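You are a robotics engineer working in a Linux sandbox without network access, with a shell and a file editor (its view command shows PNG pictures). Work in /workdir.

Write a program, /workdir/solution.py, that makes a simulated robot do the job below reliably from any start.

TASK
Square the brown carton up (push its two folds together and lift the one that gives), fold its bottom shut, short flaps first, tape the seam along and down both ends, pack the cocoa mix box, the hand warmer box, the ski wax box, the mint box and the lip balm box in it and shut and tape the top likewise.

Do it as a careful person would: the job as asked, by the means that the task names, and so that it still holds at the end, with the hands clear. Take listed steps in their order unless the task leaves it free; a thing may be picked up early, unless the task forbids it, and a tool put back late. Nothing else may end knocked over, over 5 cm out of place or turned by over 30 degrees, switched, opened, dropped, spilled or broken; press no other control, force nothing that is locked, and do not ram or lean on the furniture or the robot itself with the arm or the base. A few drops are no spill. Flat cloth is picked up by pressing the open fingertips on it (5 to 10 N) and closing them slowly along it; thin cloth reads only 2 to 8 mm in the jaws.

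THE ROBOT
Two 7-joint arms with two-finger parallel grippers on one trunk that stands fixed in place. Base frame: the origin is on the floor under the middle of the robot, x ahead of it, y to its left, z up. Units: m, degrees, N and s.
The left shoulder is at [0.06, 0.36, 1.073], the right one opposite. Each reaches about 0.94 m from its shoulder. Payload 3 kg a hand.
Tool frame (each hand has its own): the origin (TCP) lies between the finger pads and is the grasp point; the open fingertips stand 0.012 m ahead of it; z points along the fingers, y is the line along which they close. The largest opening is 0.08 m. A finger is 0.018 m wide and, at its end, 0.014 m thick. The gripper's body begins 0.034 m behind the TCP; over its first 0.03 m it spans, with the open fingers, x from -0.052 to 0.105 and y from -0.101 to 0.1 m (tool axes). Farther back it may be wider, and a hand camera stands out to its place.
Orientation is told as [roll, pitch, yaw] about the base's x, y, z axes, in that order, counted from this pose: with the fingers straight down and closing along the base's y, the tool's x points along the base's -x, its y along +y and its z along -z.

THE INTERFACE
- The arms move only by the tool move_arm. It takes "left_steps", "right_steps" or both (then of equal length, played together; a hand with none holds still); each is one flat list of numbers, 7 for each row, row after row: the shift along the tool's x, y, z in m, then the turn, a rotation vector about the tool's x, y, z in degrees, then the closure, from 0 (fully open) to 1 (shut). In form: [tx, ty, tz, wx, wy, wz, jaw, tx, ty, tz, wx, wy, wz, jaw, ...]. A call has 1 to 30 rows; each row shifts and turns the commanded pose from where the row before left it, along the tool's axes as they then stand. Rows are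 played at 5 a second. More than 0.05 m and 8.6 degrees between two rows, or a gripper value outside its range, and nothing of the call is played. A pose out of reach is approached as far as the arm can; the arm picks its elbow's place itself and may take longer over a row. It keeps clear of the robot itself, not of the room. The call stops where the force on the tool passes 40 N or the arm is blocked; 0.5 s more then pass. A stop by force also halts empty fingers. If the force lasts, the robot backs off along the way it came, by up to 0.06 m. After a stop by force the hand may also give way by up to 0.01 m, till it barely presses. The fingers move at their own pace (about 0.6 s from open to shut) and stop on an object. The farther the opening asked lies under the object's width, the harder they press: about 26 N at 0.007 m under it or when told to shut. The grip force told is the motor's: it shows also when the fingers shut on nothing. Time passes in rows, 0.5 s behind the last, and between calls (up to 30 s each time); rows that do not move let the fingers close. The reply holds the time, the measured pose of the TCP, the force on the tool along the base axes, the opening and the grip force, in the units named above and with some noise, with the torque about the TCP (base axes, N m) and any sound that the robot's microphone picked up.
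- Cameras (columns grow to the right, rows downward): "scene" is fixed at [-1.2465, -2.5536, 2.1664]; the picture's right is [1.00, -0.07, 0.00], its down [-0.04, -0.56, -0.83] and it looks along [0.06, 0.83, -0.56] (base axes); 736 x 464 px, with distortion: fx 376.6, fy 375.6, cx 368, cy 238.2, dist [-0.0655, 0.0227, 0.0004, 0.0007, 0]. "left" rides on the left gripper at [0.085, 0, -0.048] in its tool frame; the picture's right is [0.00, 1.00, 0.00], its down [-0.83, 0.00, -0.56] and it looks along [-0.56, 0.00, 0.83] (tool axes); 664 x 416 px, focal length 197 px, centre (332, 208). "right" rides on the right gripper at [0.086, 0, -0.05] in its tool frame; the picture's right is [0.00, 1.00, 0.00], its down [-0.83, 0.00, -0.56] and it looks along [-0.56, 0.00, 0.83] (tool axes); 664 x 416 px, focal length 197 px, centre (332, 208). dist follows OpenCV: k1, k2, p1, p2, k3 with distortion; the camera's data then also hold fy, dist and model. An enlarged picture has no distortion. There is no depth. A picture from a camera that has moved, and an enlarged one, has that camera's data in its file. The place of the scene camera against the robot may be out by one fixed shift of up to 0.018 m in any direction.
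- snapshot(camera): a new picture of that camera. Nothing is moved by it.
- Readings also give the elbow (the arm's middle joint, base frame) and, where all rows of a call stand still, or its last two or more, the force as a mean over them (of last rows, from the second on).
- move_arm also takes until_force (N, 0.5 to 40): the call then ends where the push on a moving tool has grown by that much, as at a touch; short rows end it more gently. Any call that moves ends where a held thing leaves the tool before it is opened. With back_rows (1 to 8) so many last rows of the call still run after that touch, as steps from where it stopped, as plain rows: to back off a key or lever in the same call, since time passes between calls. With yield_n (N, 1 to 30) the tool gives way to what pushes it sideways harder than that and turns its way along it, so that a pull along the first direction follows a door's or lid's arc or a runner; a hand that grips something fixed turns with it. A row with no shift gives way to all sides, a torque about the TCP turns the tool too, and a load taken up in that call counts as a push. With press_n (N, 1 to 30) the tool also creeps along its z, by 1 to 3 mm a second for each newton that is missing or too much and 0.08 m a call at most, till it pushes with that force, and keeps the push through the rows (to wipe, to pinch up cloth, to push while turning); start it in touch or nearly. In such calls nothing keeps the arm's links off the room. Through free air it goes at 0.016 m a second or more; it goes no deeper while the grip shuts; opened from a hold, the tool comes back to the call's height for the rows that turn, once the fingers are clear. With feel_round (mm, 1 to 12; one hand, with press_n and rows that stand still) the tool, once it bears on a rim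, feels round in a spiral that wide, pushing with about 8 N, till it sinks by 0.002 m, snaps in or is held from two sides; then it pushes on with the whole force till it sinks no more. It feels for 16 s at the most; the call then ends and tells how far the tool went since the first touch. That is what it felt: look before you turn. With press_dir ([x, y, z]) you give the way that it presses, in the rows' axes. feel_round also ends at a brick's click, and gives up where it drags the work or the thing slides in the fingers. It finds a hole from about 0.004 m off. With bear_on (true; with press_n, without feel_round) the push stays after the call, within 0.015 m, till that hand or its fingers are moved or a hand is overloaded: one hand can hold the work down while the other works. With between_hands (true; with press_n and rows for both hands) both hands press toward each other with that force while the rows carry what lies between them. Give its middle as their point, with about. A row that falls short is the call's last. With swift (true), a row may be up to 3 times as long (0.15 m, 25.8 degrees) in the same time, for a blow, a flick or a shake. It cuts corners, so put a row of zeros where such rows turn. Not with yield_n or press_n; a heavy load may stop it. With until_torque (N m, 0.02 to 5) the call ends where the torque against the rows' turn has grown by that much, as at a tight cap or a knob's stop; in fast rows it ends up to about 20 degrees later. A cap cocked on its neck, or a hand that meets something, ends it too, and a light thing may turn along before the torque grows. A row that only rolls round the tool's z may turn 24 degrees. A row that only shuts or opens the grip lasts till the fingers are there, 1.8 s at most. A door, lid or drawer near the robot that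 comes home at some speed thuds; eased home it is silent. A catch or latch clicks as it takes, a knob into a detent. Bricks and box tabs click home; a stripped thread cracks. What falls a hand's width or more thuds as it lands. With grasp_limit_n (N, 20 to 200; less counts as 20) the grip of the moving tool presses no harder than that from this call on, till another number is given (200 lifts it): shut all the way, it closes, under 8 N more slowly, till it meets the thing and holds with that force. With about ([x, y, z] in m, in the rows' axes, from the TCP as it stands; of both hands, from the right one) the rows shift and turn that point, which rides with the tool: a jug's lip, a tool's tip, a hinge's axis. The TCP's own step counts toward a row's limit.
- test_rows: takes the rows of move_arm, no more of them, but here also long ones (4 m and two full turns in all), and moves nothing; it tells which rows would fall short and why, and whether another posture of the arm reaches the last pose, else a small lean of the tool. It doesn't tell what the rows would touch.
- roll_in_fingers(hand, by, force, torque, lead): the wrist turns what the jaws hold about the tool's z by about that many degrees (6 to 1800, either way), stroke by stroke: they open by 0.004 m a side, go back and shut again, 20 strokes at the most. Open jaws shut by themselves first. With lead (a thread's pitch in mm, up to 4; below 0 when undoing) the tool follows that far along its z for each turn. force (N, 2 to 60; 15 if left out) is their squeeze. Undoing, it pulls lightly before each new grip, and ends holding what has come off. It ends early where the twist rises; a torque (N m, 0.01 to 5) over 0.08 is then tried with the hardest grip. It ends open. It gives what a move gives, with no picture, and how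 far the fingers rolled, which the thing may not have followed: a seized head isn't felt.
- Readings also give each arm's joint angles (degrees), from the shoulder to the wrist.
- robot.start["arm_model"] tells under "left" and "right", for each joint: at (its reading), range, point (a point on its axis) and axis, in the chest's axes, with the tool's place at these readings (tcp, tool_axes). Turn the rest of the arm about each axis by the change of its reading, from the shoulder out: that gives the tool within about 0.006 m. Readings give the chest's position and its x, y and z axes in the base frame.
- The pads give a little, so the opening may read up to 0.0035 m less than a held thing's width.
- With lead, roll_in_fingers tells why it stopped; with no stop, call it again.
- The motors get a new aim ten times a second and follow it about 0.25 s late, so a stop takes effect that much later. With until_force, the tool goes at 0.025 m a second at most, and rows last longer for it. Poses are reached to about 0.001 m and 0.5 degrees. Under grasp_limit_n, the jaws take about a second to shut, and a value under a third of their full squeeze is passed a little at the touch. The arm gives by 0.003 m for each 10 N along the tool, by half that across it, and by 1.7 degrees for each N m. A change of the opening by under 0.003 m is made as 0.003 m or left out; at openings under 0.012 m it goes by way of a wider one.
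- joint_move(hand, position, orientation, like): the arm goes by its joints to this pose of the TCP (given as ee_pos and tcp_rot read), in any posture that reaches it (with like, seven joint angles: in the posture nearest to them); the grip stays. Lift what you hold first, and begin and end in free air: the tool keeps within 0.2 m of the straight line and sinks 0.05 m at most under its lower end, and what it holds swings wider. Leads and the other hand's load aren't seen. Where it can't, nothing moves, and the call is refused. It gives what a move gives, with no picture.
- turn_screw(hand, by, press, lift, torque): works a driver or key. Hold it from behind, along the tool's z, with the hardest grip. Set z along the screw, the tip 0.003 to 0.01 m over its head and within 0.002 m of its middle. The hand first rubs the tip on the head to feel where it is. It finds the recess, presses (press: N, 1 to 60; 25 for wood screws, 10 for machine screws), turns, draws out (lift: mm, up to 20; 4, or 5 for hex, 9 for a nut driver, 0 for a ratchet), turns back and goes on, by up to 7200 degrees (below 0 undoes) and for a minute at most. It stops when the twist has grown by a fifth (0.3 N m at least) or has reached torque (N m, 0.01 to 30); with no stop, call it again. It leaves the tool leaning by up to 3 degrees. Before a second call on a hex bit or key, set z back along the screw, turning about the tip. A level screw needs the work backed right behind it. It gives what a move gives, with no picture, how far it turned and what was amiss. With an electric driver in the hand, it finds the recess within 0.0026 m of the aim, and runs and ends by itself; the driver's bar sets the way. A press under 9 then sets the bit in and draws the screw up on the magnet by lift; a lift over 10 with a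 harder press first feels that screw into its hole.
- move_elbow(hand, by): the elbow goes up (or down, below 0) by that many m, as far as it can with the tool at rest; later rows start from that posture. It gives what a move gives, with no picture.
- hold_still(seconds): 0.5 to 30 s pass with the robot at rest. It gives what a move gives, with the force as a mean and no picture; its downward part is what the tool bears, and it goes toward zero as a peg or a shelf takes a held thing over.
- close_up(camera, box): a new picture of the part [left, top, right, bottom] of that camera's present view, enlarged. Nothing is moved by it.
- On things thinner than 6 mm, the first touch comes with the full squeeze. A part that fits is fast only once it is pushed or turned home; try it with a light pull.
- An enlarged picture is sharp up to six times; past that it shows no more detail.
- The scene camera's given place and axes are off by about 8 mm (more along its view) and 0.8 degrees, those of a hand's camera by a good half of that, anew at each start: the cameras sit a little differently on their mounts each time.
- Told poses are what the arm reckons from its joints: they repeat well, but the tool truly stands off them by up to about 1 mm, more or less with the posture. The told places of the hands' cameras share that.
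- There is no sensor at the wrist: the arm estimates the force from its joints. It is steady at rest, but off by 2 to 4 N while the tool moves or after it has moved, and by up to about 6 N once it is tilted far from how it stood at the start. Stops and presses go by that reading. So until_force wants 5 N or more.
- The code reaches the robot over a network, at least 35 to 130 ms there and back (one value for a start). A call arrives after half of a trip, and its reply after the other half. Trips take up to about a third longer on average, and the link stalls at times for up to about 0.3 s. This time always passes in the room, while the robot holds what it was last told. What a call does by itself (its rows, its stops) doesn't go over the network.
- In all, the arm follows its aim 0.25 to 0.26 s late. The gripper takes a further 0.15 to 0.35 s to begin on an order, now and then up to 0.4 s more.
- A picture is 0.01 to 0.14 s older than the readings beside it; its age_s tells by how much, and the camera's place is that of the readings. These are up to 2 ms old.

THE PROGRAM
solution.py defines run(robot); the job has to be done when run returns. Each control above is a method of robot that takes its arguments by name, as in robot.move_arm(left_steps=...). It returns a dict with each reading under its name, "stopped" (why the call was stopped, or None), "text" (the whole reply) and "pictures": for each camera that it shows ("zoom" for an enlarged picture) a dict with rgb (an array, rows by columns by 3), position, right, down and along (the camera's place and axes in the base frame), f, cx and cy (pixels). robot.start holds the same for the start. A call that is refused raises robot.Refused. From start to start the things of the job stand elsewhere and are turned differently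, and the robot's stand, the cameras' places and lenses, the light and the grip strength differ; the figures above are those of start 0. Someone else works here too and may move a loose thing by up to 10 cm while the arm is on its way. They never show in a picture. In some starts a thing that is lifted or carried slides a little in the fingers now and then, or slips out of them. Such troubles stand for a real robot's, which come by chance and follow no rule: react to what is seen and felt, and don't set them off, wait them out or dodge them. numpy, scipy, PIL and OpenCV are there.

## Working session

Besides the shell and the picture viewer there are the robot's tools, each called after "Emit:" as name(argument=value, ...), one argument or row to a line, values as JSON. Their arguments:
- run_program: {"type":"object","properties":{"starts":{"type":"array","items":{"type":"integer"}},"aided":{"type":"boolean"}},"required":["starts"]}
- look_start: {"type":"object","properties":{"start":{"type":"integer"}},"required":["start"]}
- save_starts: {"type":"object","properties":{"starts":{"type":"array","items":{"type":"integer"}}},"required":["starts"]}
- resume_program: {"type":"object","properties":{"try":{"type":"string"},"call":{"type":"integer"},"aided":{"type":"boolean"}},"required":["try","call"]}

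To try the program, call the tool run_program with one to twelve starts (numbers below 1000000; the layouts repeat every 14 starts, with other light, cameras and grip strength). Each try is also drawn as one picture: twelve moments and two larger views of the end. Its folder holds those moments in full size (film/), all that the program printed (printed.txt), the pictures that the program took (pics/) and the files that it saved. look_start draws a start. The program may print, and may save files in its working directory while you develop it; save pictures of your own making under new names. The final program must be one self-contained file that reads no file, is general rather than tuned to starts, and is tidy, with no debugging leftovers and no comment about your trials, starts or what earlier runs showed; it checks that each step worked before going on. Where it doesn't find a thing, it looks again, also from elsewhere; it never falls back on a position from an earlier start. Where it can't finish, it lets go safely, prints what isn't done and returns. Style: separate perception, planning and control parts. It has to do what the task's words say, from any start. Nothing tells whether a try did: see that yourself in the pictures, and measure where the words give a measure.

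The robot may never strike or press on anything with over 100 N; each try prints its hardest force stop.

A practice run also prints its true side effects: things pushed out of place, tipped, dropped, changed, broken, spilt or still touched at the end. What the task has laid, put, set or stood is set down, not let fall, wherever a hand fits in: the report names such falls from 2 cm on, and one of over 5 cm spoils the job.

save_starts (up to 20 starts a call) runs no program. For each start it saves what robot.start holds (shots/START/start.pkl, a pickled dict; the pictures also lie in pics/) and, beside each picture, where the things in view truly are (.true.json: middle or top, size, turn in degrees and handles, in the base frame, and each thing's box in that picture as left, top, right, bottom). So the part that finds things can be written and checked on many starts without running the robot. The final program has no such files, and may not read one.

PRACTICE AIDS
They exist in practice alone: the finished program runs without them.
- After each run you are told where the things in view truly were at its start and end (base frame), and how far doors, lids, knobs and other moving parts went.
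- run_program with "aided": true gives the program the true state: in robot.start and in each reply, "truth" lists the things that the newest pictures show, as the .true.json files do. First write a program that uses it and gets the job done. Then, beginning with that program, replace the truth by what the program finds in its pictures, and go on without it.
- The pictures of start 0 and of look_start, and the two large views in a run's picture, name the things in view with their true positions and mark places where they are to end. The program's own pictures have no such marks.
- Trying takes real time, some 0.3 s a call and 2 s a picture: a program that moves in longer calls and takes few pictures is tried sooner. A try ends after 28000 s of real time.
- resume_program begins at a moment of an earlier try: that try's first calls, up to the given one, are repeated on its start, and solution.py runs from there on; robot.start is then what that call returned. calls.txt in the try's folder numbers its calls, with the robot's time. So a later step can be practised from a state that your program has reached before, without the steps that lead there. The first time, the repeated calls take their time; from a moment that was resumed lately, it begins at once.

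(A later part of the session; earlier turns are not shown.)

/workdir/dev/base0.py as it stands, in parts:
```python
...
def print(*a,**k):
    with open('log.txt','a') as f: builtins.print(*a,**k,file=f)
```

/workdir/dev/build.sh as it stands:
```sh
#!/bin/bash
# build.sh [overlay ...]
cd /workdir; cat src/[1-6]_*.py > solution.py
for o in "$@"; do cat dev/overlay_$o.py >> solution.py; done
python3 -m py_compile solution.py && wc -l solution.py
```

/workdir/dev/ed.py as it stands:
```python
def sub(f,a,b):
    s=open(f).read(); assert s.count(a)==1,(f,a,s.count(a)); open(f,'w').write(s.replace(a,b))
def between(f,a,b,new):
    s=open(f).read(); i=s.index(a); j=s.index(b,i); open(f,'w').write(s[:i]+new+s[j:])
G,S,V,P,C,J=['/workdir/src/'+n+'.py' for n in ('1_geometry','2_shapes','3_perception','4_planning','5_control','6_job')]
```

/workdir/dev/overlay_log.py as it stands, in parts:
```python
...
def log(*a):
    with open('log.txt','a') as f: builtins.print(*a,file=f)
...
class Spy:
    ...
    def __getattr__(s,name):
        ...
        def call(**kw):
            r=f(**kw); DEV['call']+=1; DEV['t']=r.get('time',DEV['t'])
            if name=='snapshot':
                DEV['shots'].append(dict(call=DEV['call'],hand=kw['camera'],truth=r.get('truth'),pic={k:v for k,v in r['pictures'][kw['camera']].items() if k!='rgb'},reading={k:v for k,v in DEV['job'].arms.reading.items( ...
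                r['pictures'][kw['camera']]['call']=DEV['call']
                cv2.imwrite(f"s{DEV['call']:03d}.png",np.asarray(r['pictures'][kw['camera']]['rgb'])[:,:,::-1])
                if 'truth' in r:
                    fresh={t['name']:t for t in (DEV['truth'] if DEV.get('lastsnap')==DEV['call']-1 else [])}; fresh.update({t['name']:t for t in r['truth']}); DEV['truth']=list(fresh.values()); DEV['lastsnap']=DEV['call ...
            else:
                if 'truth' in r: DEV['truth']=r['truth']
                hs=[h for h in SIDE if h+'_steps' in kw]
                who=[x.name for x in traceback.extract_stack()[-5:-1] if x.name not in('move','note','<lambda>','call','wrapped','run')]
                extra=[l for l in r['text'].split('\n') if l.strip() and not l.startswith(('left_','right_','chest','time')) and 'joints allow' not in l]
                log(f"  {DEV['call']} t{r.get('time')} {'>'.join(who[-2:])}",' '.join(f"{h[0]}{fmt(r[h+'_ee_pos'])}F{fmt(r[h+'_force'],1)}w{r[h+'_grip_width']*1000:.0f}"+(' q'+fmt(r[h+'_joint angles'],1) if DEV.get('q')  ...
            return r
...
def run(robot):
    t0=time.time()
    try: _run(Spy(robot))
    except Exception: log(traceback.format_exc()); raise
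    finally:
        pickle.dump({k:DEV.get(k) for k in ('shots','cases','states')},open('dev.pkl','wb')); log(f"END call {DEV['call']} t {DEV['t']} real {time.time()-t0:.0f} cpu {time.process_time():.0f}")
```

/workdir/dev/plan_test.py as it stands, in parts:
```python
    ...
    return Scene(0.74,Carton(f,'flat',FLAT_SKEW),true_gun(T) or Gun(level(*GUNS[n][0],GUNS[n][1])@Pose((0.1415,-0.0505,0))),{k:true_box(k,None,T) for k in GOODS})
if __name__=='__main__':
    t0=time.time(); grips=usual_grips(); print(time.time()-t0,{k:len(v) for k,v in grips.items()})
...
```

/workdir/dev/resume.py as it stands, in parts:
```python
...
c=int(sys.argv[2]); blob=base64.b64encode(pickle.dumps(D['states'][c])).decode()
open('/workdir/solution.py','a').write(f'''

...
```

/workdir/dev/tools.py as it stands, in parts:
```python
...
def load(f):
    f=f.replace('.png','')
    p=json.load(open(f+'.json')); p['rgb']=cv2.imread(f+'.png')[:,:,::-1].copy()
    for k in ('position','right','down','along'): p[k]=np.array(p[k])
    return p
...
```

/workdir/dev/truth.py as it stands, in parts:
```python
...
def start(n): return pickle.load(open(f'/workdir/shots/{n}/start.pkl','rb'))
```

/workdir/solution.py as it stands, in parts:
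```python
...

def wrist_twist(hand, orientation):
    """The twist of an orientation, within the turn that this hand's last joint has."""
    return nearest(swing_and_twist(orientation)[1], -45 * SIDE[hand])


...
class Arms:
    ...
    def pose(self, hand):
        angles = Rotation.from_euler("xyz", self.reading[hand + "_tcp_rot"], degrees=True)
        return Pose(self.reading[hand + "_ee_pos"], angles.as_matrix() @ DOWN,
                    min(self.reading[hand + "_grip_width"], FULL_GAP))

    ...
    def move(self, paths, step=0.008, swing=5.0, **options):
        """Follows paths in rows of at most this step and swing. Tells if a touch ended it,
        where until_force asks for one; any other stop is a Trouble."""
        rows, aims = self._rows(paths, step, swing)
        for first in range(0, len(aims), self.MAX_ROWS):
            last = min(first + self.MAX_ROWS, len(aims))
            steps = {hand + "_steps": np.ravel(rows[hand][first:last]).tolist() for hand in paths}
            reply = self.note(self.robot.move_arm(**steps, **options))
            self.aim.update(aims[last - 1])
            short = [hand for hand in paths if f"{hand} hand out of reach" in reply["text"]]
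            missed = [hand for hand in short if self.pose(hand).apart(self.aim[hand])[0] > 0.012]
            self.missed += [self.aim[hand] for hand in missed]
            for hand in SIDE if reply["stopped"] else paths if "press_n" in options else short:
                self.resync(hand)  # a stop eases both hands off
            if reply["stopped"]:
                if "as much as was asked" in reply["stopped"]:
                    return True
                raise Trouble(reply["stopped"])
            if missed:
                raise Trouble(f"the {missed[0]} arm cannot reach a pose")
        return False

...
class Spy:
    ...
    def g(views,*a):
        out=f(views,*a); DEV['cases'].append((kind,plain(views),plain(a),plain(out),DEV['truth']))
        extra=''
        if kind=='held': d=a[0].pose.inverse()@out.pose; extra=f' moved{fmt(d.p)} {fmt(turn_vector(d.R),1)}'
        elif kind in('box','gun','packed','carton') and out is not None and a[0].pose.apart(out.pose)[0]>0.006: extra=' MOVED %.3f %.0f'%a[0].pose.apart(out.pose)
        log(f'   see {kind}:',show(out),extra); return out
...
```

Emit:
run_program(
  starts=[3,1,9,2],
  aided=true,
)

```text
start 3: the program crashed; ended at 3 s after 1 calls; force stops 0; side effects: none; picture: runs/056_start3/film.png
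truly, at the start (base frame, m): brown carton middle [0.679, 0.067, 0.742], turned -81.0 degrees; cocoa mix box middle [0.898, 0.119, 0.758], turned 177.0 degrees; brown carton inside top [0.635, 0.06, 0.818], turned -81.0 degrees; hand warmer box middle [0.858, 0.254, 0.758], turned 3.0 degrees; ski wax box middle [0.712, 0.27, 0.754], turned 112.0 degrees; mint box middle [0.772, -0.265, 0.752], turned 131.0 degrees; lip balm box middle [0.588, -0.274, 0.751], turned -33.0 degrees; brown carton back bottom flap middle [0.615, -0.095, 0.751], turned to 0.0 degrees (shut 90.0, open 0.0); brown carton back wall middle [0.703, -0.081, 0.751], turned to 178.0 degrees (shut 90.0, open 0.0); brown carton left bottom flap middle [0.59, 0.088, 0.748], turned to 0.0 degrees (shut 90.0, open 0.0); brown carton left wall middle [0.673, 0.102, 0.748], turned to 2.0 degrees (shut 90.0, open 0.0); brown carton front bottom flap middle [0.591, 0.053, 0.742], turned to 0.0 degrees (shut 90.0, open 0.0); brown carton back top flap middle [0.791, -0.066, 0.751], turned to 0.0 degrees (shut 90.0, open 0.0); red tape gun middle [0.743, -0.401, 0.769], turned 2.0 degrees; brown carton left top flap middle [0.757, 0.116, 0.748], turned to 0.0 degrees (shut 90.0, open 0.0); brown carton front top flap middle [0.767, 0.082, 0.742], turned to 0.0 degrees (shut 90.0, open 0.0)
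truly, at the end (base frame, m): brown carton middle [0.679, 0.067, 0.742], turned -81.0 degrees; cocoa mix box middle [0.898, 0.119, 0.758], turned 177.0 degrees; brown carton inside top [0.635, 0.06, 0.818], turned -81.0 degrees; hand warmer box middle [0.858, 0.254, 0.758], turned 3.0 degrees; ski wax box middle [0.712, 0.27, 0.754], turned 112.0 degrees; mint box middle [0.772, -0.265, 0.752], turned 131.0 degrees; lip balm box middle [0.588, -0.274, 0.751], turned -33.0 degrees; brown carton left bottom flap middle [0.59, 0.088, 0.748], turned to 0.0 degrees (shut 90.0, open 0.0); brown carton left wall middle [0.673, 0.102, 0.748], turned to 2.0 degrees (shut 90.0, open 0.0); brown carton front bottom flap middle [0.591, 0.053, 0.742], turned to 0.0 degrees (shut 90.0, open 0.0); red tape gun middle [0.743, -0.401, 0.769], turned 2.0 degrees; brown carton left top flap middle [0.757, 0.116, 0.748], turned to 0.0 degrees (shut 90.0, open 0.0); brown carton right bottom flap middle [0.625, -0.129, 0.744], turned to -0.0 degrees (shut 90.0, open 0.0); brown carton back bottom flap middle [0.615, -0.095, 0.751], turned to 0.0 degrees (shut 90.0, open 0.0); brown carton front top flap middle [0.767, 0.082, 0.742], turned to 0.0 degrees (shut 90.0, open 0.0); brown carton back wall middle [0.703, -0.081, 0.751], turned to 178.0 degrees (shut 90.0, open 0.0)
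truly, parts that move: brown carton back bottom flap turns from 90 (shut) to 0 (open) degrees: 0 at the start, 0 to 0 on the way, 0 at the end; brown carton back wall turns from 90 (shut) to 0 (open) degrees: 178 at the start, 178 to 178 on the way, 178 at the end; brown carton left bottom flap turns from 90 (shut) to 0 (open) degrees: 0 at the start, 0 to 0 on the way, 0 at the end; brown carton left wall turns from 90 (shut) to 0 (open) degrees: 2 at the start, 2 to 2 on the way, 2 at the end; brown carton front bottom flap turns from 90 (shut) to 0 (open) degrees: 0 at the start, 0 to 0 on the way, 0 at the end; brown carton back top flap turns from 90 (shut) to 0 (open) degrees: 0 at the start, 0 to 0 on the way, 0 at the end; brown carton left top flap turns from 90 (shut) to 0 (open) degrees: 0 at the start, 0 to 0 on the way, 0 at the end; brown carton front top flap turns from 90 (shut) to 0 (open) degrees: 0 at the start, 0 to 0 on the way, 0 at the end
Traceback (most recent call last):
  File "solution.py", line 1612, in run
    try: _run(Spy(robot))
         ~~~~^^^^^^^^^^^^
  File "solution.py", line 1534, in run
    if not job.attempt(what, step):
           ~~~~~~~~~~~^^^^^^^^^^^^
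  File "solution.py", line 1522, in attempt
    step()
    ~~~~^^
  File "solution.py", line 1598, in wrapped
    try: f()
         ~^^
  File "solution.py", line 1117, in survey
    arms.move({hand: [arms.aim[hand] + (height - arms.aim[hand].p[2]) * Z,
    ~~~~~~~~~^^^^^^^^^^^^^^^^^^^^^^^^^^^^^^^^^^^^^^^^^^^^^^^^^^^^^^^^^^^^^
  File "solution.py", line 963, in move
    reply = self.note(self.robot.move_arm(**steps, **options))
                      ~~~~~~~~~~~~~~~~~~~^^^^^^^^^^^^^^^^^^^^
  File "solution.py", line 1570, in call
    log(f"  {DEV['call']} t{r.get('time')} {'>'.join(who[-2:])}",' '.join(f"{h[0]}{fmt(r[h+'_ee_pos'])}F{fmt(r[h+'_force'],1)}w{r[h+'_grip_width']*1000:.0f}"+(' q'+fmt(r[h+'_joint angles'],1) if DEV.get('q') or name=='joint_move' else '') for h in hs+[kw['hand']]*('hand' in kw)),brief(),*[e[:150] for e in extra])
                                                                                                                                                                                                                                                            ~~^^^^^^^^
KeyError: 'hand'

start 1: the program crashed; ended at 1 s after 1 calls; force stops 0; side effects: none; picture: runs/056_start1/film.png
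truly, at the start (base frame, m): cocoa mix box middle [0.849, 0.264, 0.758], turned -6.0 degrees; brown carton inside top [0.669, -0.079, 0.818], turned -101.0 degrees; hand warmer box middle [0.692, 0.3, 0.758], turned -97.0 degrees; ski wax box middle [0.732, 0.169, 0.754], turned -167.0 degrees; mint box middle [0.666, -0.411, 0.752], turned -19.0 degrees; lip balm box middle [0.867, -0.255, 0.751], turned 98.0 degrees; brown carton back bottom flap middle [0.597, -0.218, 0.751], turned to 0.0 degrees (shut 90.0, open 0.0); brown carton back wall middle [0.685, -0.234, 0.751], turned to 178.0 degrees (shut 90.0, open 0.0); brown carton back top flap middle [0.772, -0.251, 0.751], turned to 0.0 degrees (shut 90.0, open 0.0); brown carton front bottom flap middle [0.625, -0.07, 0.742], turned to 0.0 degrees (shut 90.0, open 0.0); brown carton left bottom flap middle [0.636, -0.037, 0.748], turned to 0.0 degrees (shut 90.0, open 0.0); brown carton left wall middle [0.719, -0.052, 0.748], turned to 2.0 degrees (shut 90.0, open 0.0); brown carton front top flap middle [0.8, -0.103, 0.742], turned to 0.0 degrees (shut 90.0, open 0.0); brown carton left top flap middle [0.803, -0.068, 0.748], turned to 0.0 degrees (shut 90.0, open 0.0); red tape gun middle [0.8, -0.545, 0.769], turned 3.0 degrees
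truly, at the end (base frame, m): cocoa mix box middle [0.849, 0.264, 0.758], turned -6.0 degrees; brown carton inside top [0.669, -0.079, 0.818], turned -101.0 degrees; hand warmer box middle [0.692, 0.3, 0.758], turned -97.0 degrees; ski wax box middle [0.732, 0.169, 0.754], turned -167.0 degrees; mint box middle [0.666, -0.411, 0.752], turned -19.0 degrees; lip balm box middle [0.867, -0.255, 0.751], turned 98.0 degrees; brown carton back bottom flap middle [0.597, -0.218, 0.751], turned to 0.0 degrees (shut 90.0, open 0.0); brown carton back wall middle [0.685, -0.234, 0.751], turned to 178.0 degrees (shut 90.0, open 0.0); brown carton back top flap middle [0.772, -0.251, 0.751], turned to 0.0 degrees (shut 90.0, open 0.0); brown carton left bottom flap middle [0.636, -0.037, 0.748], turned to 0.0 degrees (shut 90.0, open 0.0); brown carton front bottom flap middle [0.625, -0.07, 0.742], turned to 0.0 degrees (shut 90.0, open 0.0); brown carton left wall middle [0.719, -0.052, 0.748], turned to 2.0 degrees (shut 90.0, open 0.0); brown carton front top flap middle [0.8, -0.103, 0.742], turned to 0.0 degrees (shut 90.0, open 0.0); brown carton left top flap middle [0.803, -0.068, 0.748], turned to 0.0 degrees (shut 90.0, open 0.0); red tape gun middle [0.8, -0.545, 0.769], turned 3.0 degrees
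truly, parts that move: brown carton back bottom flap turns from 90 (shut) to 0 (open) degrees: 0 at the start, 0 to 0 on the way, 0 at the end; brown carton back wall turns from 90 (shut) to 0 (open) degrees: 178 at the start, 178 to 178 on the way, 178 at the end; brown carton back top flap turns from 90 (shut) to 0 (open) degrees: 0 at the start, 0 to 0 on the way, 0 at the end; brown carton front bottom flap turns from 90 (shut) to 0 (open) degrees: 0 at the start, 0 to 0 on the way, 0 at the end; brown carton left bottom flap turns from 90 (shut) to 0 (open) degrees: 0 at the start, 0 to 0 on the way, 0 at the end; brown carton left wall turns from 90 (shut) to 0 (open) degrees: 2 at the start, 2 to 2 on the way, 2 at the end; brown carton front top flap turns from 90 (shut) to 0 (open) degrees: 0 at the start, 0 to 0 on the way, 0 at the end; brown carton left top flap turns from 90 (shut) to 0 (open) degrees: 0 at the start, 0 to 0 on the way, 0 at the end
Traceback (most recent call last):
  File "solution.py", line 1612, in run
    try: _run(Spy(robot))
         ~~~~^^^^^^^^^^^^
  File "solution.py", line 1534, in run
    if not job.attempt(what, step):
           ~~~~~~~~~~~^^^^^^^^^^^^
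  File "solution.py", line 1522, in attempt
    step()
    ~~~~^^
  File "solution.py", line 1598, in wrapped
    try: f()
         ~^^
  File "solution.py", line 1117, in survey
    arms.move({hand: [arms.aim[hand] + (height - arms.aim[hand].p[2]) * Z,
    ~~~~~~~~~^^^^^^^^^^^^^^^^^^^^^^^^^^^^^^^^^^^^^^^^^^^^^^^^^^^^^^^^^^^^^
  File "solution.py", line 963, in move
    reply = self.note(self.robot.move_arm(**steps, **options))
                      ~~~~~~~~~~~~~~~~~~~^^^^^^^^^^^^^^^^^^^^
  File "solution.py", line 1570, in call
    log(f"  {DEV['call']} t{r.get('time')} {'>'.join(who[-2:])}",' '.join(f"{h[0]}{fmt(r[h+'_ee_pos'])}F{fmt(r[h+'_force'],1)}w{r[h+'_grip_width']*1000:.0f}"+(' q'+fmt(r[h+'_joint angles'],1) if DEV.get('q') or name=='joint_move' else '') for h in hs+[kw['hand']]*('hand' in kw)),brief(),*[e[:150] for e in extra])
                                                                                                                                                                                                                                                            ~~^^^^^^^^
KeyError: 'hand'

start 9: the program crashed; ended at 1 s after 1 calls; force stops 0; side effects: none; picture: runs/056_start9/film.png
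truly, at the start (base frame, m): cocoa mix box middle [0.899, 0.164, 0.758], turned 90.0 degrees; brown carton inside top [0.672, 0.02, 0.818], turned -93.0 degrees; hand warmer box middle [0.608, 0.223, 0.758], turned -82.0 degrees; ski wax box middle [0.784, 0.203, 0.754], turned -53.0 degrees; mint box middle [0.71, -0.298, 0.752], turned 3.0 degrees; lip balm box middle [0.838, -0.31, 0.751], turned 138.0 degrees; brown carton back bottom flap middle [0.62, -0.128, 0.751], turned to 0.0 degrees (shut 90.0, open 0.0); brown carton back wall middle [0.709, -0.133, 0.751], turned to 178.0 degrees (shut 90.0, open 0.0); brown carton left bottom flap middle [0.634, 0.057, 0.748], turned to 0.0 degrees (shut 90.0, open 0.0); brown carton front bottom flap middle [0.628, 0.022, 0.742], turned to 0.0 degrees (shut 90.0, open 0.0); brown carton back top flap middle [0.797, -0.137, 0.751], turned to 0.0 degrees (shut 90.0, open 0.0); brown carton left wall middle [0.719, 0.052, 0.748], turned to 2.0 degrees (shut 90.0, open 0.0); red tape gun middle [0.716, -0.469, 0.769], turned 11.0 degrees; brown carton left top flap middle [0.803, 0.048, 0.748], turned to 0.0 degrees (shut 90.0, open 0.0); brown carton front top flap middle [0.805, 0.012, 0.742], turned to 0.0 degrees (shut 90.0, open 0.0)
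truly, at the end (base frame, m): cocoa mix box middle [0.899, 0.164, 0.758], turned 90.0 degrees; brown carton inside top [0.672, 0.02, 0.818], turned -93.0 degrees; hand warmer box middle [0.608, 0.223, 0.758], turned -82.0 degrees; ski wax box middle [0.784, 0.203, 0.754], turned -53.0 degrees; mint box middle [0.71, -0.298, 0.752], turned 3.0 degrees; lip balm box middle [0.838, -0.31, 0.751], turned 138.0 degrees; brown carton left bottom flap middle [0.634, 0.057, 0.748], turned to 0.0 degrees (shut 90.0, open 0.0); brown carton back bottom flap middle [0.62, -0.128, 0.751], turned to 0.0 degrees (shut 90.0, open 0.0); brown carton front bottom flap middle [0.628, 0.022, 0.742], turned to 0.0 degrees (shut 90.0, open 0.0); brown carton left wall middle [0.719, 0.052, 0.748], turned to 2.0 degrees (shut 90.0, open 0.0); red tape gun middle [0.716, -0.469, 0.769], turned 11.0 degrees; brown carton back wall middle [0.709, -0.133, 0.751], turned to 178.0 degrees (shut 90.0, open 0.0); brown carton left top flap middle [0.803, 0.048, 0.748], turned to 0.0 degrees (shut 90.0, open 0.0); brown carton back top flap middle [0.797, -0.137, 0.751], turned to 0.0 degrees (shut 90.0, open 0.0); brown carton front top flap middle [0.805, 0.012, 0.742], turned to 0.0 degrees (shut 90.0, open 0.0)
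truly, parts that move: brown carton back bottom flap turns from 90 (shut) to 0 (open) degrees: 0 at the start, 0 to 0 on the way, 0 at the end; brown carton back wall turns from 90 (shut) to 0 (open) degrees: 178 at the start, 178 to 178 on the way, 178 at the end; brown carton left bottom flap turns from 90 (shut) to 0 (open) degrees: 0 at the start, 0 to 0 on the way, 0 at the end; brown carton front bottom flap turns from 90 (shut) to 0 (open) degrees: 0 at the start, 0 to 0 on the way, 0 at the end; brown carton back top flap turns from 90 (shut) to 0 (open) degrees: 0 at the start, 0 to 0 on the way, 0 at the end; brown carton left wall turns from 90 (shut) to 0 (open) degrees: 2 at the start, 2 to 2 on the way, 2 at the end; brown carton left top flap turns from 90 (shut) to 0 (open) degrees: 0 at the start, 0 to 0 on the way, 0 at the end; brown carton front top flap turns from 90 (shut) to 0 (open) degrees: 0 at the start, 0 to 0 on the way, 0 at the end
Traceback (most recent call last):
  File "solution.py", line 1612, in run
    try: _run(Spy(robot))
         ~~~~^^^^^^^^^^^^
  File "solution.py", line 1534, in run
    if not job.attempt(what, step):
           ~~~~~~~~~~~^^^^^^^^^^^^
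  File "solution.py", line 1522, in attempt
    step()
    ~~~~^^
  File "solution.py", line 1598, in wrapped
    try: f()
         ~^^
  File "solution.py", line 1117, in survey
    arms.move({hand: [arms.aim[hand] + (height - arms.aim[hand].p[2]) * Z,
    ~~~~~~~~~^^^^^^^^^^^^^^^^^^^^^^^^^^^^^^^^^^^^^^^^^^^^^^^^^^^^^^^^^^^^^
  File "solution.py", line 963, in move
    reply = self.note(self.robot.move_arm(**steps, **options))
                      ~~~~~~~~~~~~~~~~~~~^^^^^^^^^^^^^^^^^^^^
  File "solution.py", line 1570, in call
    log(f"  {DEV['call']} t{r.get('time')} {'>'.join(who[-2:])}",' '.join(f"{h[0]}{fmt(r[h+'_ee_pos'])}F{fmt(r[h+'_force'],1)}w{r[h+'_grip_width']*1000:.0f}"+(' q'+fmt(r[h+'_joint angles'],1) if DEV.get('q') or name=='joint_move' else '') for h in hs+[kw['hand']]*('hand' in kw)),brief(),*[e[:150] for e in extra])
                                                                                                                                                                                                                                                            ~~^^^^^^^^
KeyError: 'hand'

start 2: the program crashed; ended at 1 s after 1 calls; force stops 0; side effects: none; picture: runs/056_start2/film.png
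truly, at the start (base frame, m): cocoa mix box middle [0.808, 0.173, 0.758], turned 16.0 degrees; brown carton inside top [0.694, 0.0, 0.818], turned -94.0 degrees; hand warmer box middle [0.797, 0.358, 0.758], turned 83.0 degrees; ski wax box middle [0.679, 0.274, 0.754], turned 168.0 degrees; mint box middle [0.651, -0.325, 0.752], turned 24.0 degrees; lip balm box middle [0.774, -0.324, 0.751], turned 139.0 degrees; brown carton back bottom flap middle [0.64, -0.147, 0.751], turned to 0.0 degrees (shut 90.0, open 0.0); brown carton back wall middle [0.729, -0.153, 0.751], turned to 178.0 degrees (shut 90.0, open 0.0); brown carton left bottom flap middle [0.656, 0.038, 0.748], turned to 0.0 degrees (shut 90.0, open 0.0); brown carton front bottom flap middle [0.65, 0.003, 0.742], turned to 0.0 degrees (shut 90.0, open 0.0); brown carton back top flap middle [0.818, -0.158, 0.751], turned to 0.0 degrees (shut 90.0, open 0.0); brown carton left wall middle [0.741, 0.032, 0.748], turned to 2.0 degrees (shut 90.0, open 0.0); red tape gun middle [0.834, -0.473, 0.769], turned -12.0 degrees
truly, at the end (base frame, m): cocoa mix box middle [0.808, 0.173, 0.758], turned 16.0 degrees; brown carton inside top [0.694, 0.0, 0.818], turned -94.0 degrees; hand warmer box middle [0.797, 0.358, 0.758], turned 83.0 degrees; ski wax box middle [0.679, 0.274, 0.754], turned 168.0 degrees; mint box middle [0.651, -0.325, 0.752], turned 24.0 degrees; lip balm box middle [0.774, -0.324, 0.751], turned 139.0 degrees; brown carton left bottom flap middle [0.656, 0.038, 0.748], turned to 0.0 degrees (shut 90.0, open 0.0); brown carton back bottom flap middle [0.64, -0.147, 0.751], turned to 0.0 degrees (shut 90.0, open 0.0); brown carton back wall middle [0.729, -0.153, 0.751], turned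 to 178.0 degrees (shut 90.0, open 0.0); brown carton front bottom flap middle [0.65, 0.003, 0.742], turned to 0.0 degrees (shut 90.0, open 0.0); brown carton left wall middle [0.741, 0.032, 0.748], turned to 2.0 degrees (shut 90.0, open 0.0); brown carton back top flap middle [0.818, -0.158, 0.751], turned to 0.0 degrees (shut 90.0, open 0.0); brown carton left top flap middle [0.826, 0.027, 0.748], turned to 0.0 degrees (shut 90.0, open 0.0); red tape gun middle [0.834, -0.473, 0.769], turned -12.0 degrees; brown carton front top flap middle [0.827, -0.009, 0.742], turned to 0.0 degrees (shut 90.0, open 0.0)
truly, parts that move: brown carton back bottom flap turns from 90 (shut) to 0 (open) degrees: 0 at the start, 0 to 0 on the way, 0 at the end; brown carton back wall turns from 90 (shut) to 0 (open) degrees: 178 at the start, 178 to 178 on the way, 178 at the end; brown carton left bottom flap turns from 90 (shut) to 0 (open) degrees: 0 at the start, 0 to 0 on the way, 0 at the end; brown carton front bottom flap turns from 90 (shut) to 0 (open) degrees: 0 at the start, 0 to 0 on the way, 0 at the end; brown carton back top flap turns from 90 (shut) to 0 (open) degrees: 0 at the start, 0 to 0 on the way, 0 at the end; brown carton left wall turns from 90 (shut) to 0 (open) degrees: 2 at the start, 2 to 2 on the way, 2 at the end; brown carton left top flap turns from 90 (shut) to 0 (open) degrees: 0 at the start, 0 to 0 on the way, 0 at the end; brown carton front top flap turns from 90 (shut) to 0 (open) degrees: 0 at the start, 0 to 0 on the way, 0 at the end
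Traceback (most recent call last):
  File "solution.py", line 1612, in run
    try: _run(Spy(robot))
         ~~~~^^^^^^^^^^^^
  File "solution.py", line 1534, in run
    if not job.attempt(what, step):
           ~~~~~~~~~~~^^^^^^^^^^^^
  File "solution.py", line 1522, in attempt
    step()
    ~~~~^^
  File "solution.py", line 1598, in wrapped
    try: f()
         ~^^
  File "solution.py", line 1117, in survey
    arms.move({hand: [arms.aim[hand] + (height - arms.aim[hand].p[2]) * Z,
    ~~~~~~~~~^^^^^^^^^^^^^^^^^^^^^^^^^^^^^^^^^^^^^^^^^^^^^^^^^^^^^^^^^^^^^
  File "solution.py", line 963, in move
    reply = self.note(self.robot.move_arm(**steps, **options))
                      ~~~~~~~~~~~~~~~~~~~^^^^^^^^^^^^^^^^^^^^
  File "solution.py", line 1570, in call
    log(f"  {DEV['call']} t{r.get('time')} {'>'.join(who[-2:])}",' '.join(f"{h[0]}{fmt(r[h+'_ee_pos'])}F{fmt(r[h+'_force'],1)}w{r[h+'_grip_width']*1000:.0f}"+(' q'+fmt(r[h+'_joint angles'],1) if DEV.get('q') or name=='joint_move' else '') for h in hs+[kw['hand']]*('hand' in kw)),brief(),*[e[:150] for e in extra])
                                                                                                                                                                                                                                                            ~~^^^^^^^^
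KeyError: 'hand'
```

```bash
cd /workdir; python3 - <<'EOF'
import sys; sys.path.insert(0,'dev')
from ed import *
sub('dev/overlay_log.py',"hs+[kw['hand']]*('hand' in kw))","hs+[kw.get('hand')]*('hand' in kw))")
sub('dev/overlay_log.py',"except Exception: log(traceback.format_exc()); raise","except Exception as e: log(traceback.format_exc()); print('CRASH',repr(e))")
EOF
cat > dev/mock.py <<'EOF'
# A kinematic stand-in for the robot, to catch slips of the pen before a real run. Perception is replaced by "what is expected".
import sys,os,pickle,re,numpy as np,tempfile
from scipy.spatial.transform import Rotation as Rot
src=open('/workdir/solution.py').read(); os.chdir(tempfile.mkdtemp()); g={'__name__':'sol'}; import types; m=types.ModuleType('sol'); sys.modules['sol']=m; g=m.__dict__; exec(compile(src,'solution.py','exec'),g)
import glob
D=pickle.load(open('/workdir/runs/051_start6/dev.pkl','rb'))
def unplain(x):
    if isinstance(x,tuple) and x and isinstance(x[0],str):
        k=x[0]
        if k=='Pose': return g['Pose'](*x[1:])
        if k in('Box','Gun','Carton','Scene'): return g[k](*[unplain(v) for v in x[1:]])
    if isinstance(x,dict): return {k:unplain(v) for k,v in x.items()}
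    return x
scene0=unplain(next(v for v in D['states'].values() if v[1])[1])
class Robot:
    class Refused(Exception): pass
    def __init__(s):
        s.start=pickle.load(open('/workdir/shots/6/start.pkl','rb')); s.r={k:v for k,v in s.start.items() if k!='pictures'}; s.n=0
    def reply(s,**k): return {**s.r,'stopped':None,'text':'heard: rip, rip, rip, rip','pictures':{},**k}
    def move_arm(s,**k):
        for h in ('left','right'):
            if h+'_steps' not in k: continue
            rows=np.reshape(k[h+'_steps'],(-1,7)); assert len(rows)<=30
            p=np.array(s.r[h+'_ee_pos']); R=Rot.from_euler('xyz',s.r[h+'_tcp_rot'],degrees=True).as_matrix()@g['DOWN']
            for r in rows:
                assert np.linalg.norm(r[:3])<=0.05 and np.linalg.norm(r[3:6])<=8.6 and 0<=r[6]<=1,r
                p=p+R@r[:3]; R=R@Rot.from_rotvec(r[3:6],degrees=True).as_matrix()
            s.r[h+'_ee_pos']=p.tolist(); s.r[h+'_tcp_rot']=Rot.from_matrix(R@g['DOWN']).as_euler('xyz',degrees=True).tolist(); s.r[h+'_grip_width']=0.08*(1-r[6])
            q=list(s.r[h+'_joint angles']); q[6]=g['SIDE'][h]*g['wrist_twist'](h,R); s.n+=1; q[0]=70*(s.n%40==0) or q[0]; s.r[h+'_joint angles']=q
        return s.reply(stopped='as much as was asked' if 'until_force' in k else None)
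    def hold_still(s,seconds): return s.reply()
    def joint_move(s,hand,position,orientation,like): s.r[hand+'_joint angles']=list(like); return s.reply()
    def snapshot(s,camera): return s.reply(pictures={camera:dict(s.start['pictures'][camera])})
E=g['Eyes']; fake=dict(find_things=lambda v,t=0.74:scene0,find_carton=lambda v,c,b=():c,is_there=lambda c,v:True,find_box=lambda v,n,s:s.loose[n],find_gun=lambda v,s:s.gun,find_held=lambda v,t,p:t)
for k,f in fake.items():
    g[k]=f
    if hasattr(E,k): setattr(E,k,staticmethod(f))
g['Job'].is_holding=lambda s:True
g['run'](Robot()); print('mock done'); os.system('tail -4 log.txt 2>/dev/null| cut -c1-200')
EOF
dev/build.sh log truth; time python3 dev/mock.py 2>&1 | tail -12
```

```text
1677 solution.py
  368 t0.0 park>travel r[560,-400,1080]F[0,0,0]w80  heard: rip, rip, rip, rip
  369 t0.0 unwind>unwind r[560,-400,1080]F[0,0,0]w80 q[0,0,0,120,0,60,0]  heard: rip, rip, rip, rip
  370 t0.0 park>travel l[560,280,1080]F[0,0,0]w80 r[560,-400,1080]F[0,0,0]w80  heard: rip, rip, rip, rip
END call 370 t 0.0 real 24 cpu 25
mock done
real	0m24.819s
user	0m24.706s
sys	0m0.105s
```

Emit:
run_program(
  starts=[3,1,9,2],
  aided=true,
)

```text
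start 3: the program ran to its end; ended at 420 s after 215 calls; force stops 4, the hardest at 52 N; side effects: none; picture: runs/057_start3/film.png
truly, at the start (base frame, m): brown carton middle [0.679, 0.067, 0.742], turned -81.0 degrees; cocoa mix box middle [0.898, 0.119, 0.758], turned 177.0 degrees; brown carton inside top [0.635, 0.06, 0.818], turned -81.0 degrees; hand warmer box middle [0.858, 0.254, 0.758], turned 3.0 degrees; ski wax box middle [0.712, 0.27, 0.754], turned 112.0 degrees; mint box middle [0.772, -0.265, 0.752], turned 131.0 degrees; lip balm box middle [0.588, -0.274, 0.751], turned -33.0 degrees; brown carton back bottom flap middle [0.615, -0.095, 0.751], turned to 0.0 degrees (shut 90.0, open 0.0); brown carton back wall middle [0.703, -0.081, 0.751], turned to 178.0 degrees (shut 90.0, open 0.0); brown carton left bottom flap middle [0.59, 0.088, 0.748], turned to 0.0 degrees (shut 90.0, open 0.0); brown carton left wall middle [0.673, 0.102, 0.748], turned to 2.0 degrees (shut 90.0, open 0.0); brown carton front bottom flap middle [0.591, 0.053, 0.742], turned to 0.0 degrees (shut 90.0, open 0.0); brown carton back top flap middle [0.791, -0.066, 0.751], turned to 0.0 degrees (shut 90.0, open 0.0); red tape gun middle [0.743, -0.401, 0.769], turned 2.0 degrees; brown carton left top flap middle [0.757, 0.116, 0.748], turned to 0.0 degrees (shut 90.0, open 0.0); brown carton front top flap middle [0.767, 0.082, 0.742], turned to 0.0 degrees (shut 90.0, open 0.0)
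truly, at the end (base frame, m): brown carton middle [0.581, -0.1, 0.866], turned 164.0 degrees; cocoa mix box middle [0.898, 0.119, 0.758], turned 177.0 degrees; brown carton inside top [0.561, -0.174, 0.911], turned 164.0 degrees; hand warmer box middle [0.858, 0.254, 0.758], turned 3.0 degrees; ski wax box middle [0.712, 0.27, 0.754], turned 112.0 degrees; mint box middle [0.666, -0.499, 0.752], turned -115.0 degrees; lip balm box middle [0.572, -0.321, 0.751], turned -104.0 degrees; brown carton back bottom flap middle [0.529, -0.279, 0.938], turned to -56.9 degrees (shut 90.0, open 0.0); brown carton back wall middle [0.538, -0.248, 0.866], turned to 90.8 degrees (shut 90.0, open 0.0); brown carton left bottom flap middle [0.635, -0.195, 0.931], turned to 62.2 degrees (shut 90.0, open 0.0); brown carton left wall middle [0.667, -0.204, 0.866], turned to 89.2 degrees (shut 90.0, open 0.0); brown carton right bottom flap middle [0.478, -0.152, 0.94], turned to 46.2 degrees (shut 90.0, open 0.0); brown carton front bottom flap middle [0.581, -0.102, 0.955], turned to 2.3 degrees (shut 90.0, open 0.0); brown carton back top flap middle [0.537, -0.252, 0.778], turned to -6.4 degrees (shut 90.0, open 0.0); red tape gun middle [0.743, -0.401, 0.769], turned 2.0 degrees; brown carton right wall middle [0.452, -0.144, 0.866], turned to 89.2 degrees (shut 90.0, open 0.0)
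truly, parts that move: brown carton back bottom flap turns from 90 (shut) to 0 (open) degrees: 0 at the start, -125.1 to 0 on the way, -56.9 at the end; brown carton back wall turns from 90 (shut) to 0 (open) degrees: 178 at the start, 45 to 178 on the way, 90.8 at the end; brown carton left bottom flap turns from 90 (shut) to 0 (open) degrees: 0 at the start, 0 to 104.9 on the way, 62.2 at the end; brown carton left wall turns from 90 (shut) to 0 (open) degrees: 2 at the start, 2 to 135 on the way, 89.2 at the end; brown carton front bottom flap turns from 90 (shut) to 0 (open) degrees: 0 at the start, -121.6 to 22.8 on the way, 2.3 at the end; brown carton back top flap turns from 90 (shut) to 0 (open) degrees: 0 at the start, -8.5 to 2.1 on the way, -6.4 at the end; brown carton left top flap turns from 90 (shut) to 0 (open) degrees: 0 at the start, 0 to 1.3 on the way, 1.2 at the end; brown carton front top flap turns from 90 (shut) to 0 (open) degrees: 0 at the start, -7.5 to 1.4 on the way, 0.5 at the end
Trying to make room for the carton: the mint box is not in the fingers.
Trying to fold the long bottom flaps: stopped in row 8 (right hand): the force on the tool passed its limit at 50 N (the readings are from after the stop); the commanded pose is now the measured one.
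Trying to fold the long bottom flaps: stopped in row 30 (right hand): the force on the tool passed its limit at 52 N (the readings are from after the stop); the commanded pose is now the measured one.
Trying to fold the long bottom flaps: stopped in row 30 (right hand): the force on the tool passed its limit at 49 N (the readings are from after the stop); the commanded pose is now the measured one.
Trying to fold the long bottom flaps: stopped in row 30 (right hand): the force on the tool passed its limit at 52 N (the readings are from after the stop); the commanded pose is now the measured one.
Not done: fold the long bottom flaps; tape the bottom; put the tape gun back from the bottom; tip the carton on its end; stand the carton upright; make room for packing; spread the long top flaps; pack the cocoa mix box; pack the hand warmer box; pack the ski wax box; pack the mint box; pack the lip balm box; fold the short top flaps; fold the long top flaps; tape the top; put the tape gun back from the top.

start 1: the program ran to its end; ended at 443 s after 229 calls; force stops 4, the hardest at 47 N; side effects: none; picture: runs/057_start1/film.png
truly, at the start (base frame, m): cocoa mix box middle [0.849, 0.264, 0.758], turned -6.0 degrees; brown carton inside top [0.669, -0.079, 0.818], turned -101.0 degrees; hand warmer box middle [0.692, 0.3, 0.758], turned -97.0 degrees; ski wax box middle [0.732, 0.169, 0.754], turned -167.0 degrees; mint box middle [0.666, -0.411, 0.752], turned -19.0 degrees; lip balm box middle [0.867, -0.255, 0.751], turned 98.0 degrees; brown carton back bottom flap middle [0.597, -0.218, 0.751], turned to 0.0 degrees (shut 90.0, open 0.0); brown carton back wall middle [0.685, -0.234, 0.751], turned to 178.0 degrees (shut 90.0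, open 0.0); brown carton back top flap middle [0.772, -0.251, 0.751], turned to 0.0 degrees (shut 90.0, open 0.0); brown carton front bottom flap middle [0.625, -0.07, 0.742], turned to 0.0 degrees (shut 90.0, open 0.0); brown carton left bottom flap middle [0.636, -0.037, 0.748], turned to 0.0 degrees (shut 90.0, open 0.0); brown carton left wall middle [0.719, -0.052, 0.748], turned to 2.0 degrees (shut 90.0, open 0.0); brown carton front top flap middle [0.8, -0.103, 0.742], turned to 0.0 degrees (shut 90.0, open 0.0); brown carton left top flap middle [0.803, -0.068, 0.748], turned to 0.0 degrees (shut 90.0, open 0.0); red tape gun middle [0.8, -0.545, 0.769], turned 3.0 degrees
truly, at the end (base frame, m): brown carton middle [0.586, -0.109, 0.866], turned 159.0 degrees; cocoa mix box middle [0.849, 0.264, 0.758], turned -6.0 degrees; brown carton inside top [0.558, -0.18, 0.911], turned 159.0 degrees; hand warmer box middle [0.692, 0.3, 0.758], turned -97.0 degrees; ski wax box middle [0.741, 0.175, 0.754], turned -120.0 degrees; mint box middle [0.666, -0.45, 0.752], turned -179.0 degrees; lip balm box middle [0.765, -0.425, 0.751], turned 76.0 degrees; brown carton left bottom flap middle [0.63, -0.208, 0.932], turned to 61.3 degrees (shut 90.0, open 0.0); brown carton left wall middle [0.661, -0.221, 0.866], turned to 89.2 degrees (shut 90.0, open 0.0); brown carton back bottom flap middle [0.516, -0.282, 0.936], turned to -60.2 degrees (shut 90.0, open 0.0); brown carton back wall middle [0.528, -0.251, 0.866], turned to 90.8 degrees (shut 90.0, open 0.0); brown carton front bottom flap middle [0.586, -0.109, 0.955], turned to 0.2 degrees (shut 90.0, open 0.0); brown carton left top flap middle [0.661, -0.221, 0.782], turned to 0.0 degrees (shut 90.0, open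 0.0); brown carton right bottom flap middle [0.478, -0.149, 0.94], turned to 44.9 degrees (shut 90.0, open 0.0); red tape gun middle [0.8, -0.545, 0.769], turned 3.0 degrees; brown carton back top flap middle [0.528, -0.251, 0.778], turned to 0.1 degrees (shut 90.0, open 0.0)
truly, parts that move: brown carton back bottom flap turns from 90 (shut) to 0 (open) degrees: 0 at the start, -123.2 to 0 on the way, -60.2 at the end; brown carton back wall turns from 90 (shut) to 0 (open) degrees: 178 at the start, 45 to 178 on the way, 90.8 at the end; brown carton back top flap turns from 90 (shut) to 0 (open) degrees: 0 at the start, -5.9 to 6 on the way, 0.1 at the end; brown carton front bottom flap turns from 90 (shut) to 0 (open) degrees: 0 at the start, -121.5 to 19.6 on the way, 0.2 at the end; brown carton left bottom flap turns from 90 (shut) to 0 (open) degrees: 0 at the start, 0 to 103.5 on the way, 61.3 at the end; brown carton left wall turns from 90 (shut) to 0 (open) degrees: 2 at the start, 2 to 135 on the way, 89.2 at the end; brown carton front top flap turns from 90 (shut) to 0 (open) degrees: 0 at the start, -8.1 to 3.1 on the way, 0.4 at the end; brown carton left top flap turns from 90 (shut) to 0 (open) degrees: 0 at the start, 0 to 0 on the way, 0 at the end
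Trying to fold the long bottom flaps: stopped in row 7 (right hand): the force on the tool passed its limit at 44 N (the readings are from after the stop); the commanded pose is now the measured one.
Trying to fold the long bottom flaps: stopped in row 30 (right hand): the force on the tool passed its limit at 46 N (the readings are from after the stop); the commanded pose is now the measured one.
Trying to fold the long bottom flaps: stopped in row 30 (right hand): the force on the tool passed its limit at 44 N (the readings are from after the stop); the commanded pose is now the measured one.
Trying to fold the long bottom flaps: stopped in row 30 (right hand): the force on the tool passed its limit at 47 N (the readings are from after the stop); the commanded pose is now the measured one.
Not done: fold the long bottom flaps; tape the bottom; put the tape gun back from the bottom; tip the carton on its end; stand the carton upright; make room for packing; spread the long top flaps; pack the cocoa mix box; pack the hand warmer box; pack the ski wax box; pack the mint box; pack the lip balm box; fold the short top flaps; fold the long top flaps; tape the top; put the tape gun back from the top.

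start 9: the program ran to its end; ended at 462 s after 240 calls; force stops 4, the hardest at 52 N; side effects: none; picture: runs/057_start9/film.png
truly, at the start (base frame, m): cocoa mix box middle [0.899, 0.164, 0.758], turned 90.0 degrees; brown carton inside top [0.672, 0.02, 0.818], turned -93.0 degrees; hand warmer box middle [0.608, 0.223, 0.758], turned -82.0 degrees; ski wax box middle [0.784, 0.203, 0.754], turned -53.0 degrees; mint box middle [0.71, -0.298, 0.752], turned 3.0 degrees; lip balm box middle [0.838, -0.31, 0.751], turned 138.0 degrees; brown carton back bottom flap middle [0.62, -0.128, 0.751], turned to 0.0 degrees (shut 90.0, open 0.0); brown carton back wall middle [0.709, -0.133, 0.751], turned to 178.0 degrees (shut 90.0, open 0.0); brown carton left bottom flap middle [0.634, 0.057, 0.748], turned to 0.0 degrees (shut 90.0, open 0.0); brown carton front bottom flap middle [0.628, 0.022, 0.742], turned to 0.0 degrees (shut 90.0, open 0.0); brown carton back top flap middle [0.797, -0.137, 0.751], turned to 0.0 degrees (shut 90.0, open 0.0); brown carton left wall middle [0.719, 0.052, 0.748], turned to 2.0 degrees (shut 90.0, open 0.0); red tape gun middle [0.716, -0.469, 0.769], turned 11.0 degrees; brown carton left top flap middle [0.803, 0.048, 0.748], turned to 0.0 degrees (shut 90.0, open 0.0); brown carton front top flap middle [0.805, 0.012, 0.742], turned to 0.0 degrees (shut 90.0, open 0.0)
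truly, at the end (base frame, m): brown carton middle [0.576, -0.124, 0.866], turned 161.0 degrees; cocoa mix box middle [0.819, 0.322, 0.758], turned 172.0 degrees; brown carton inside top [0.55, -0.196, 0.911], turned 161.0 degrees; hand warmer box middle [0.608, 0.223, 0.758], turned -82.0 degrees; ski wax box middle [0.791, 0.199, 0.754], turned 180.0 degrees; mint box middle [0.666, -0.349, 0.752], turned -89.0 degrees; lip balm box middle [0.838, -0.31, 0.751], turned 138.0 degrees; brown carton back bottom flap middle [0.512, -0.3, 0.935], turned to -61.2 degrees (shut 90.0, open 0.0); brown carton left bottom flap middle [0.623, -0.222, 0.931], turned to 62.3 degrees (shut 90.0, open 0.0); brown carton back wall middle [0.523, -0.268, 0.866], turned to 90.8 degrees (shut 90.0, open 0.0); brown carton left wall middle [0.655, -0.233, 0.866], turned to 89.2 degrees (shut 90.0, open 0.0); brown carton right bottom flap middle [0.47, -0.169, 0.94], turned to 45.9 degrees (shut 90.0, open 0.0); brown carton front bottom flap middle [0.576, -0.124, 0.955], turned to 0.4 degrees (shut 90.0, open 0.0); brown carton back top flap middle [0.522, -0.272, 0.778], turned to -5.9 degrees (shut 90.0, open 0.0); red tape gun middle [0.716, -0.469, 0.769], turned 11.0 degrees; brown carton left top flap middle [0.654, -0.233, 0.781], turned to 1.4 degrees (shut 90.0, open 0.0)
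truly, parts that move: brown carton back bottom flap turns from 90 (shut) to 0 (open) degrees: 0 at the start, -124.4 to 0 on the way, -61.2 at the end; brown carton back wall turns from 90 (shut) to 0 (open) degrees: 178 at the start, 45 to 178 on the way, 90.8 at the end; brown carton left bottom flap turns from 90 (shut) to 0 (open) degrees: 0 at the start, 0 to 105.2 on the way, 62.3 at the end; brown carton front bottom flap turns from 90 (shut) to 0 (open) degrees: 0 at the start, -120.7 to 19.9 on the way, 0.4 at the end; brown carton back top flap turns from 90 (shut) to 0 (open) degrees: 0 at the start, -5.9 to 6.3 on the way, -5.9 at the end; brown carton left wall turns from 90 (shut) to 0 (open) degrees: 2 at the start, 2 to 135 on the way, 89.2 at the end; brown carton left top flap turns from 90 (shut) to 0 (open) degrees: 0 at the start, 0 to 1.4 on the way, 1.4 at the end; brown carton front top flap turns from 90 (shut) to 0 (open) degrees: 0 at the start, -8.8 to 2.8 on the way, 0.5 at the end
Trying to make room for the carton: stopped in row 15 (left hand): the held thing left the tool; the commanded pose is now the measured one.
Trying to make room for the carton: stopped in row 5 (left hand): the held thing left the tool; the commanded pose is now the measured one.
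Trying to fold the long bottom flaps: stopped in row 7 (right hand): the force on the tool passed its limit at 42 N (the readings are from after the stop); the commanded pose is now the measured one.
Trying to fold the long bottom flaps: stopped in row 29 (right hand): the force on the tool passed its limit at 42 N (the readings are from after the stop); the commanded pose is now the measured one.
Trying to fold the long bottom flaps: stopped in row 30 (right hand): the force on the tool passed its limit at 44 N (the readings are from after the stop); the commanded pose is now the measured one.
Trying to fold the long bottom flaps: stopped in row 30 (right hand): the force on the tool passed its limit at 52 N (the readings are from after the stop); the commanded pose is now the measured one.
Not done: fold the long bottom flaps; tape the bottom; put the tape gun back from the bottom; tip the carton on its end; stand the carton upright; make room for packing; spread the long top flaps; pack the cocoa mix box; pack the hand warmer box; pack the ski wax box; pack the mint box; pack the lip balm box; fold the short top flaps; fold the long top flaps; tape the top; put the tape gun back from the top.

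start 2: the program ran to its end; ended at 215 s after 154 calls; force stops 1, the hardest at 40 N; side effects: none; picture: runs/057_start2/film.png
truly, at the start (base frame, m): cocoa mix box middle [0.808, 0.173, 0.758], turned 16.0 degrees; brown carton inside top [0.694, 0.0, 0.818], turned -94.0 degrees; hand warmer box middle [0.797, 0.358, 0.758], turned 83.0 degrees; ski wax box middle [0.679, 0.274, 0.754], turned 168.0 degrees; mint box middle [0.651, -0.325, 0.752], turned 24.0 degrees; lip balm box middle [0.774, -0.324, 0.751], turned 139.0 degrees; brown carton back bottom flap middle [0.64, -0.147, 0.751], turned to 0.0 degrees (shut 90.0, open 0.0); brown carton back wall middle [0.729, -0.153, 0.751], turned to 178.0 degrees (shut 90.0, open 0.0); brown carton left bottom flap middle [0.656, 0.038, 0.748], turned to 0.0 degrees (shut 90.0, open 0.0); brown carton front bottom flap middle [0.65, 0.003, 0.742], turned to 0.0 degrees (shut 90.0, open 0.0); brown carton back top flap middle [0.818, -0.158, 0.751], turned to 0.0 degrees (shut 90.0, open 0.0); brown carton left wall middle [0.741, 0.032, 0.748], turned to 2.0 degrees (shut 90.0, open 0.0); red tape gun middle [0.834, -0.473, 0.769], turned -12.0 degrees
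truly, at the end (base frame, m): brown carton middle [0.74, 0.002, 0.742], turned -94.0 degrees; cocoa mix box middle [0.867, 0.186, 0.758], turned -30.0 degrees; brown carton inside top [0.696, 0.004, 0.818], turned -94.0 degrees; hand warmer box middle [0.797, 0.358, 0.758], turned 83.0 degrees; ski wax box middle [0.679, 0.274, 0.754], turned 168.0 degrees; mint box middle [0.639, -0.324, 0.752], turned -90.0 degrees; lip balm box middle [0.766, -0.35, 0.751], turned -180.0 degrees; brown carton back wall middle [0.731, -0.146, 0.771], turned to 170.3 degrees (shut 90.0, open 0.0); brown carton back top flap middle [0.819, -0.151, 0.771], turned to 0.0 degrees (shut 90.0, open 0.0); brown carton right wall middle [0.728, -0.182, 0.754], turned to 9.7 degrees (shut 90.0, open 0.0); brown carton left wall middle [0.742, 0.038, 0.758], turned to 9.7 degrees (shut 90.0, open 0.0); brown carton right top flap middle [0.813, -0.188, 0.754], turned to -0.2 degrees (shut 90.0, open 0.0); brown carton left top flap middle [0.827, 0.033, 0.758], turned to -0.0 degrees (shut 90.0, open 0.0); brown carton left bottom flap middle [0.658, 0.043, 0.758], turned to -0.0 degrees (shut 90.0, open 0.0); brown carton back bottom flap middle [0.642, -0.14, 0.771], turned to 0.0 degrees (shut 90.0, open 0.0); brown carton right bottom flap middle [0.644, -0.177, 0.754], turned to -0.2 degrees (shut 90.0, open 0.0)
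truly, parts that move: brown carton back bottom flap turns from 90 (shut) to 0 (open) degrees: 0 at the start, 0 to 0 on the way, 0 at the end; brown carton back wall turns from 90 (shut) to 0 (open) degrees: 178 at the start, 131.7 to 178 on the way, 170.3 at the end; brown carton left bottom flap turns from 90 (shut) to 0 (open) degrees: 0 at the start, 0 to 0 on the way, -0 at the end; brown carton front bottom flap turns from 90 (shut) to 0 (open) degrees: 0 at the start, 0 to 0.2 on the way, 0.2 at the end; brown carton back top flap turns from 90 (shut) to 0 (open) degrees: 0 at the start, 0 to 0 on the way, 0 at the end; brown carton left wall turns from 90 (shut) to 0 (open) degrees: 2 at the start, 2 to 48.3 on the way, 9.7 at the end; brown carton left top flap turns from 90 (shut) to 0 (open) degrees: 0 at the start, 0 to 0 on the way, -0 at the end; brown carton front top flap turns from 90 (shut) to 0 (open) degrees: 0 at the start, 0 to 0.1 on the way, 0.1 at the end
Trying to square the carton up: stopped in row 22 (left hand): the force on the tool passed its limit at 40 N (the readings are from after the stop); the commanded pose is now the measured one.
Trying to square the carton up: the carton is not seen.
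Trying to square the carton up: the carton is not seen.
Trying to square the carton up: the carton is not seen.
Trying to let go: the carton is not seen.
Trying to let go: the carton is not seen.
Trying to let go: the carton is not seen.
Trying to let go: the carton is not seen.
Not done: square the carton up; stand the carton bottom up; spread the long bottom flaps; fold the short bottom flaps; fold the long bottom flaps; tape the bottom; put the tape gun back from the bottom; tip the carton on its end; stand the carton upright; make room for packing; spread the long top flaps; pack the cocoa mix box; pack the hand warmer box; pack the ski wax box; pack the mint box; pack the lip balm box; fold the short top flaps; fold the long top flaps; tape the top; put the tape gun back from the top.
```

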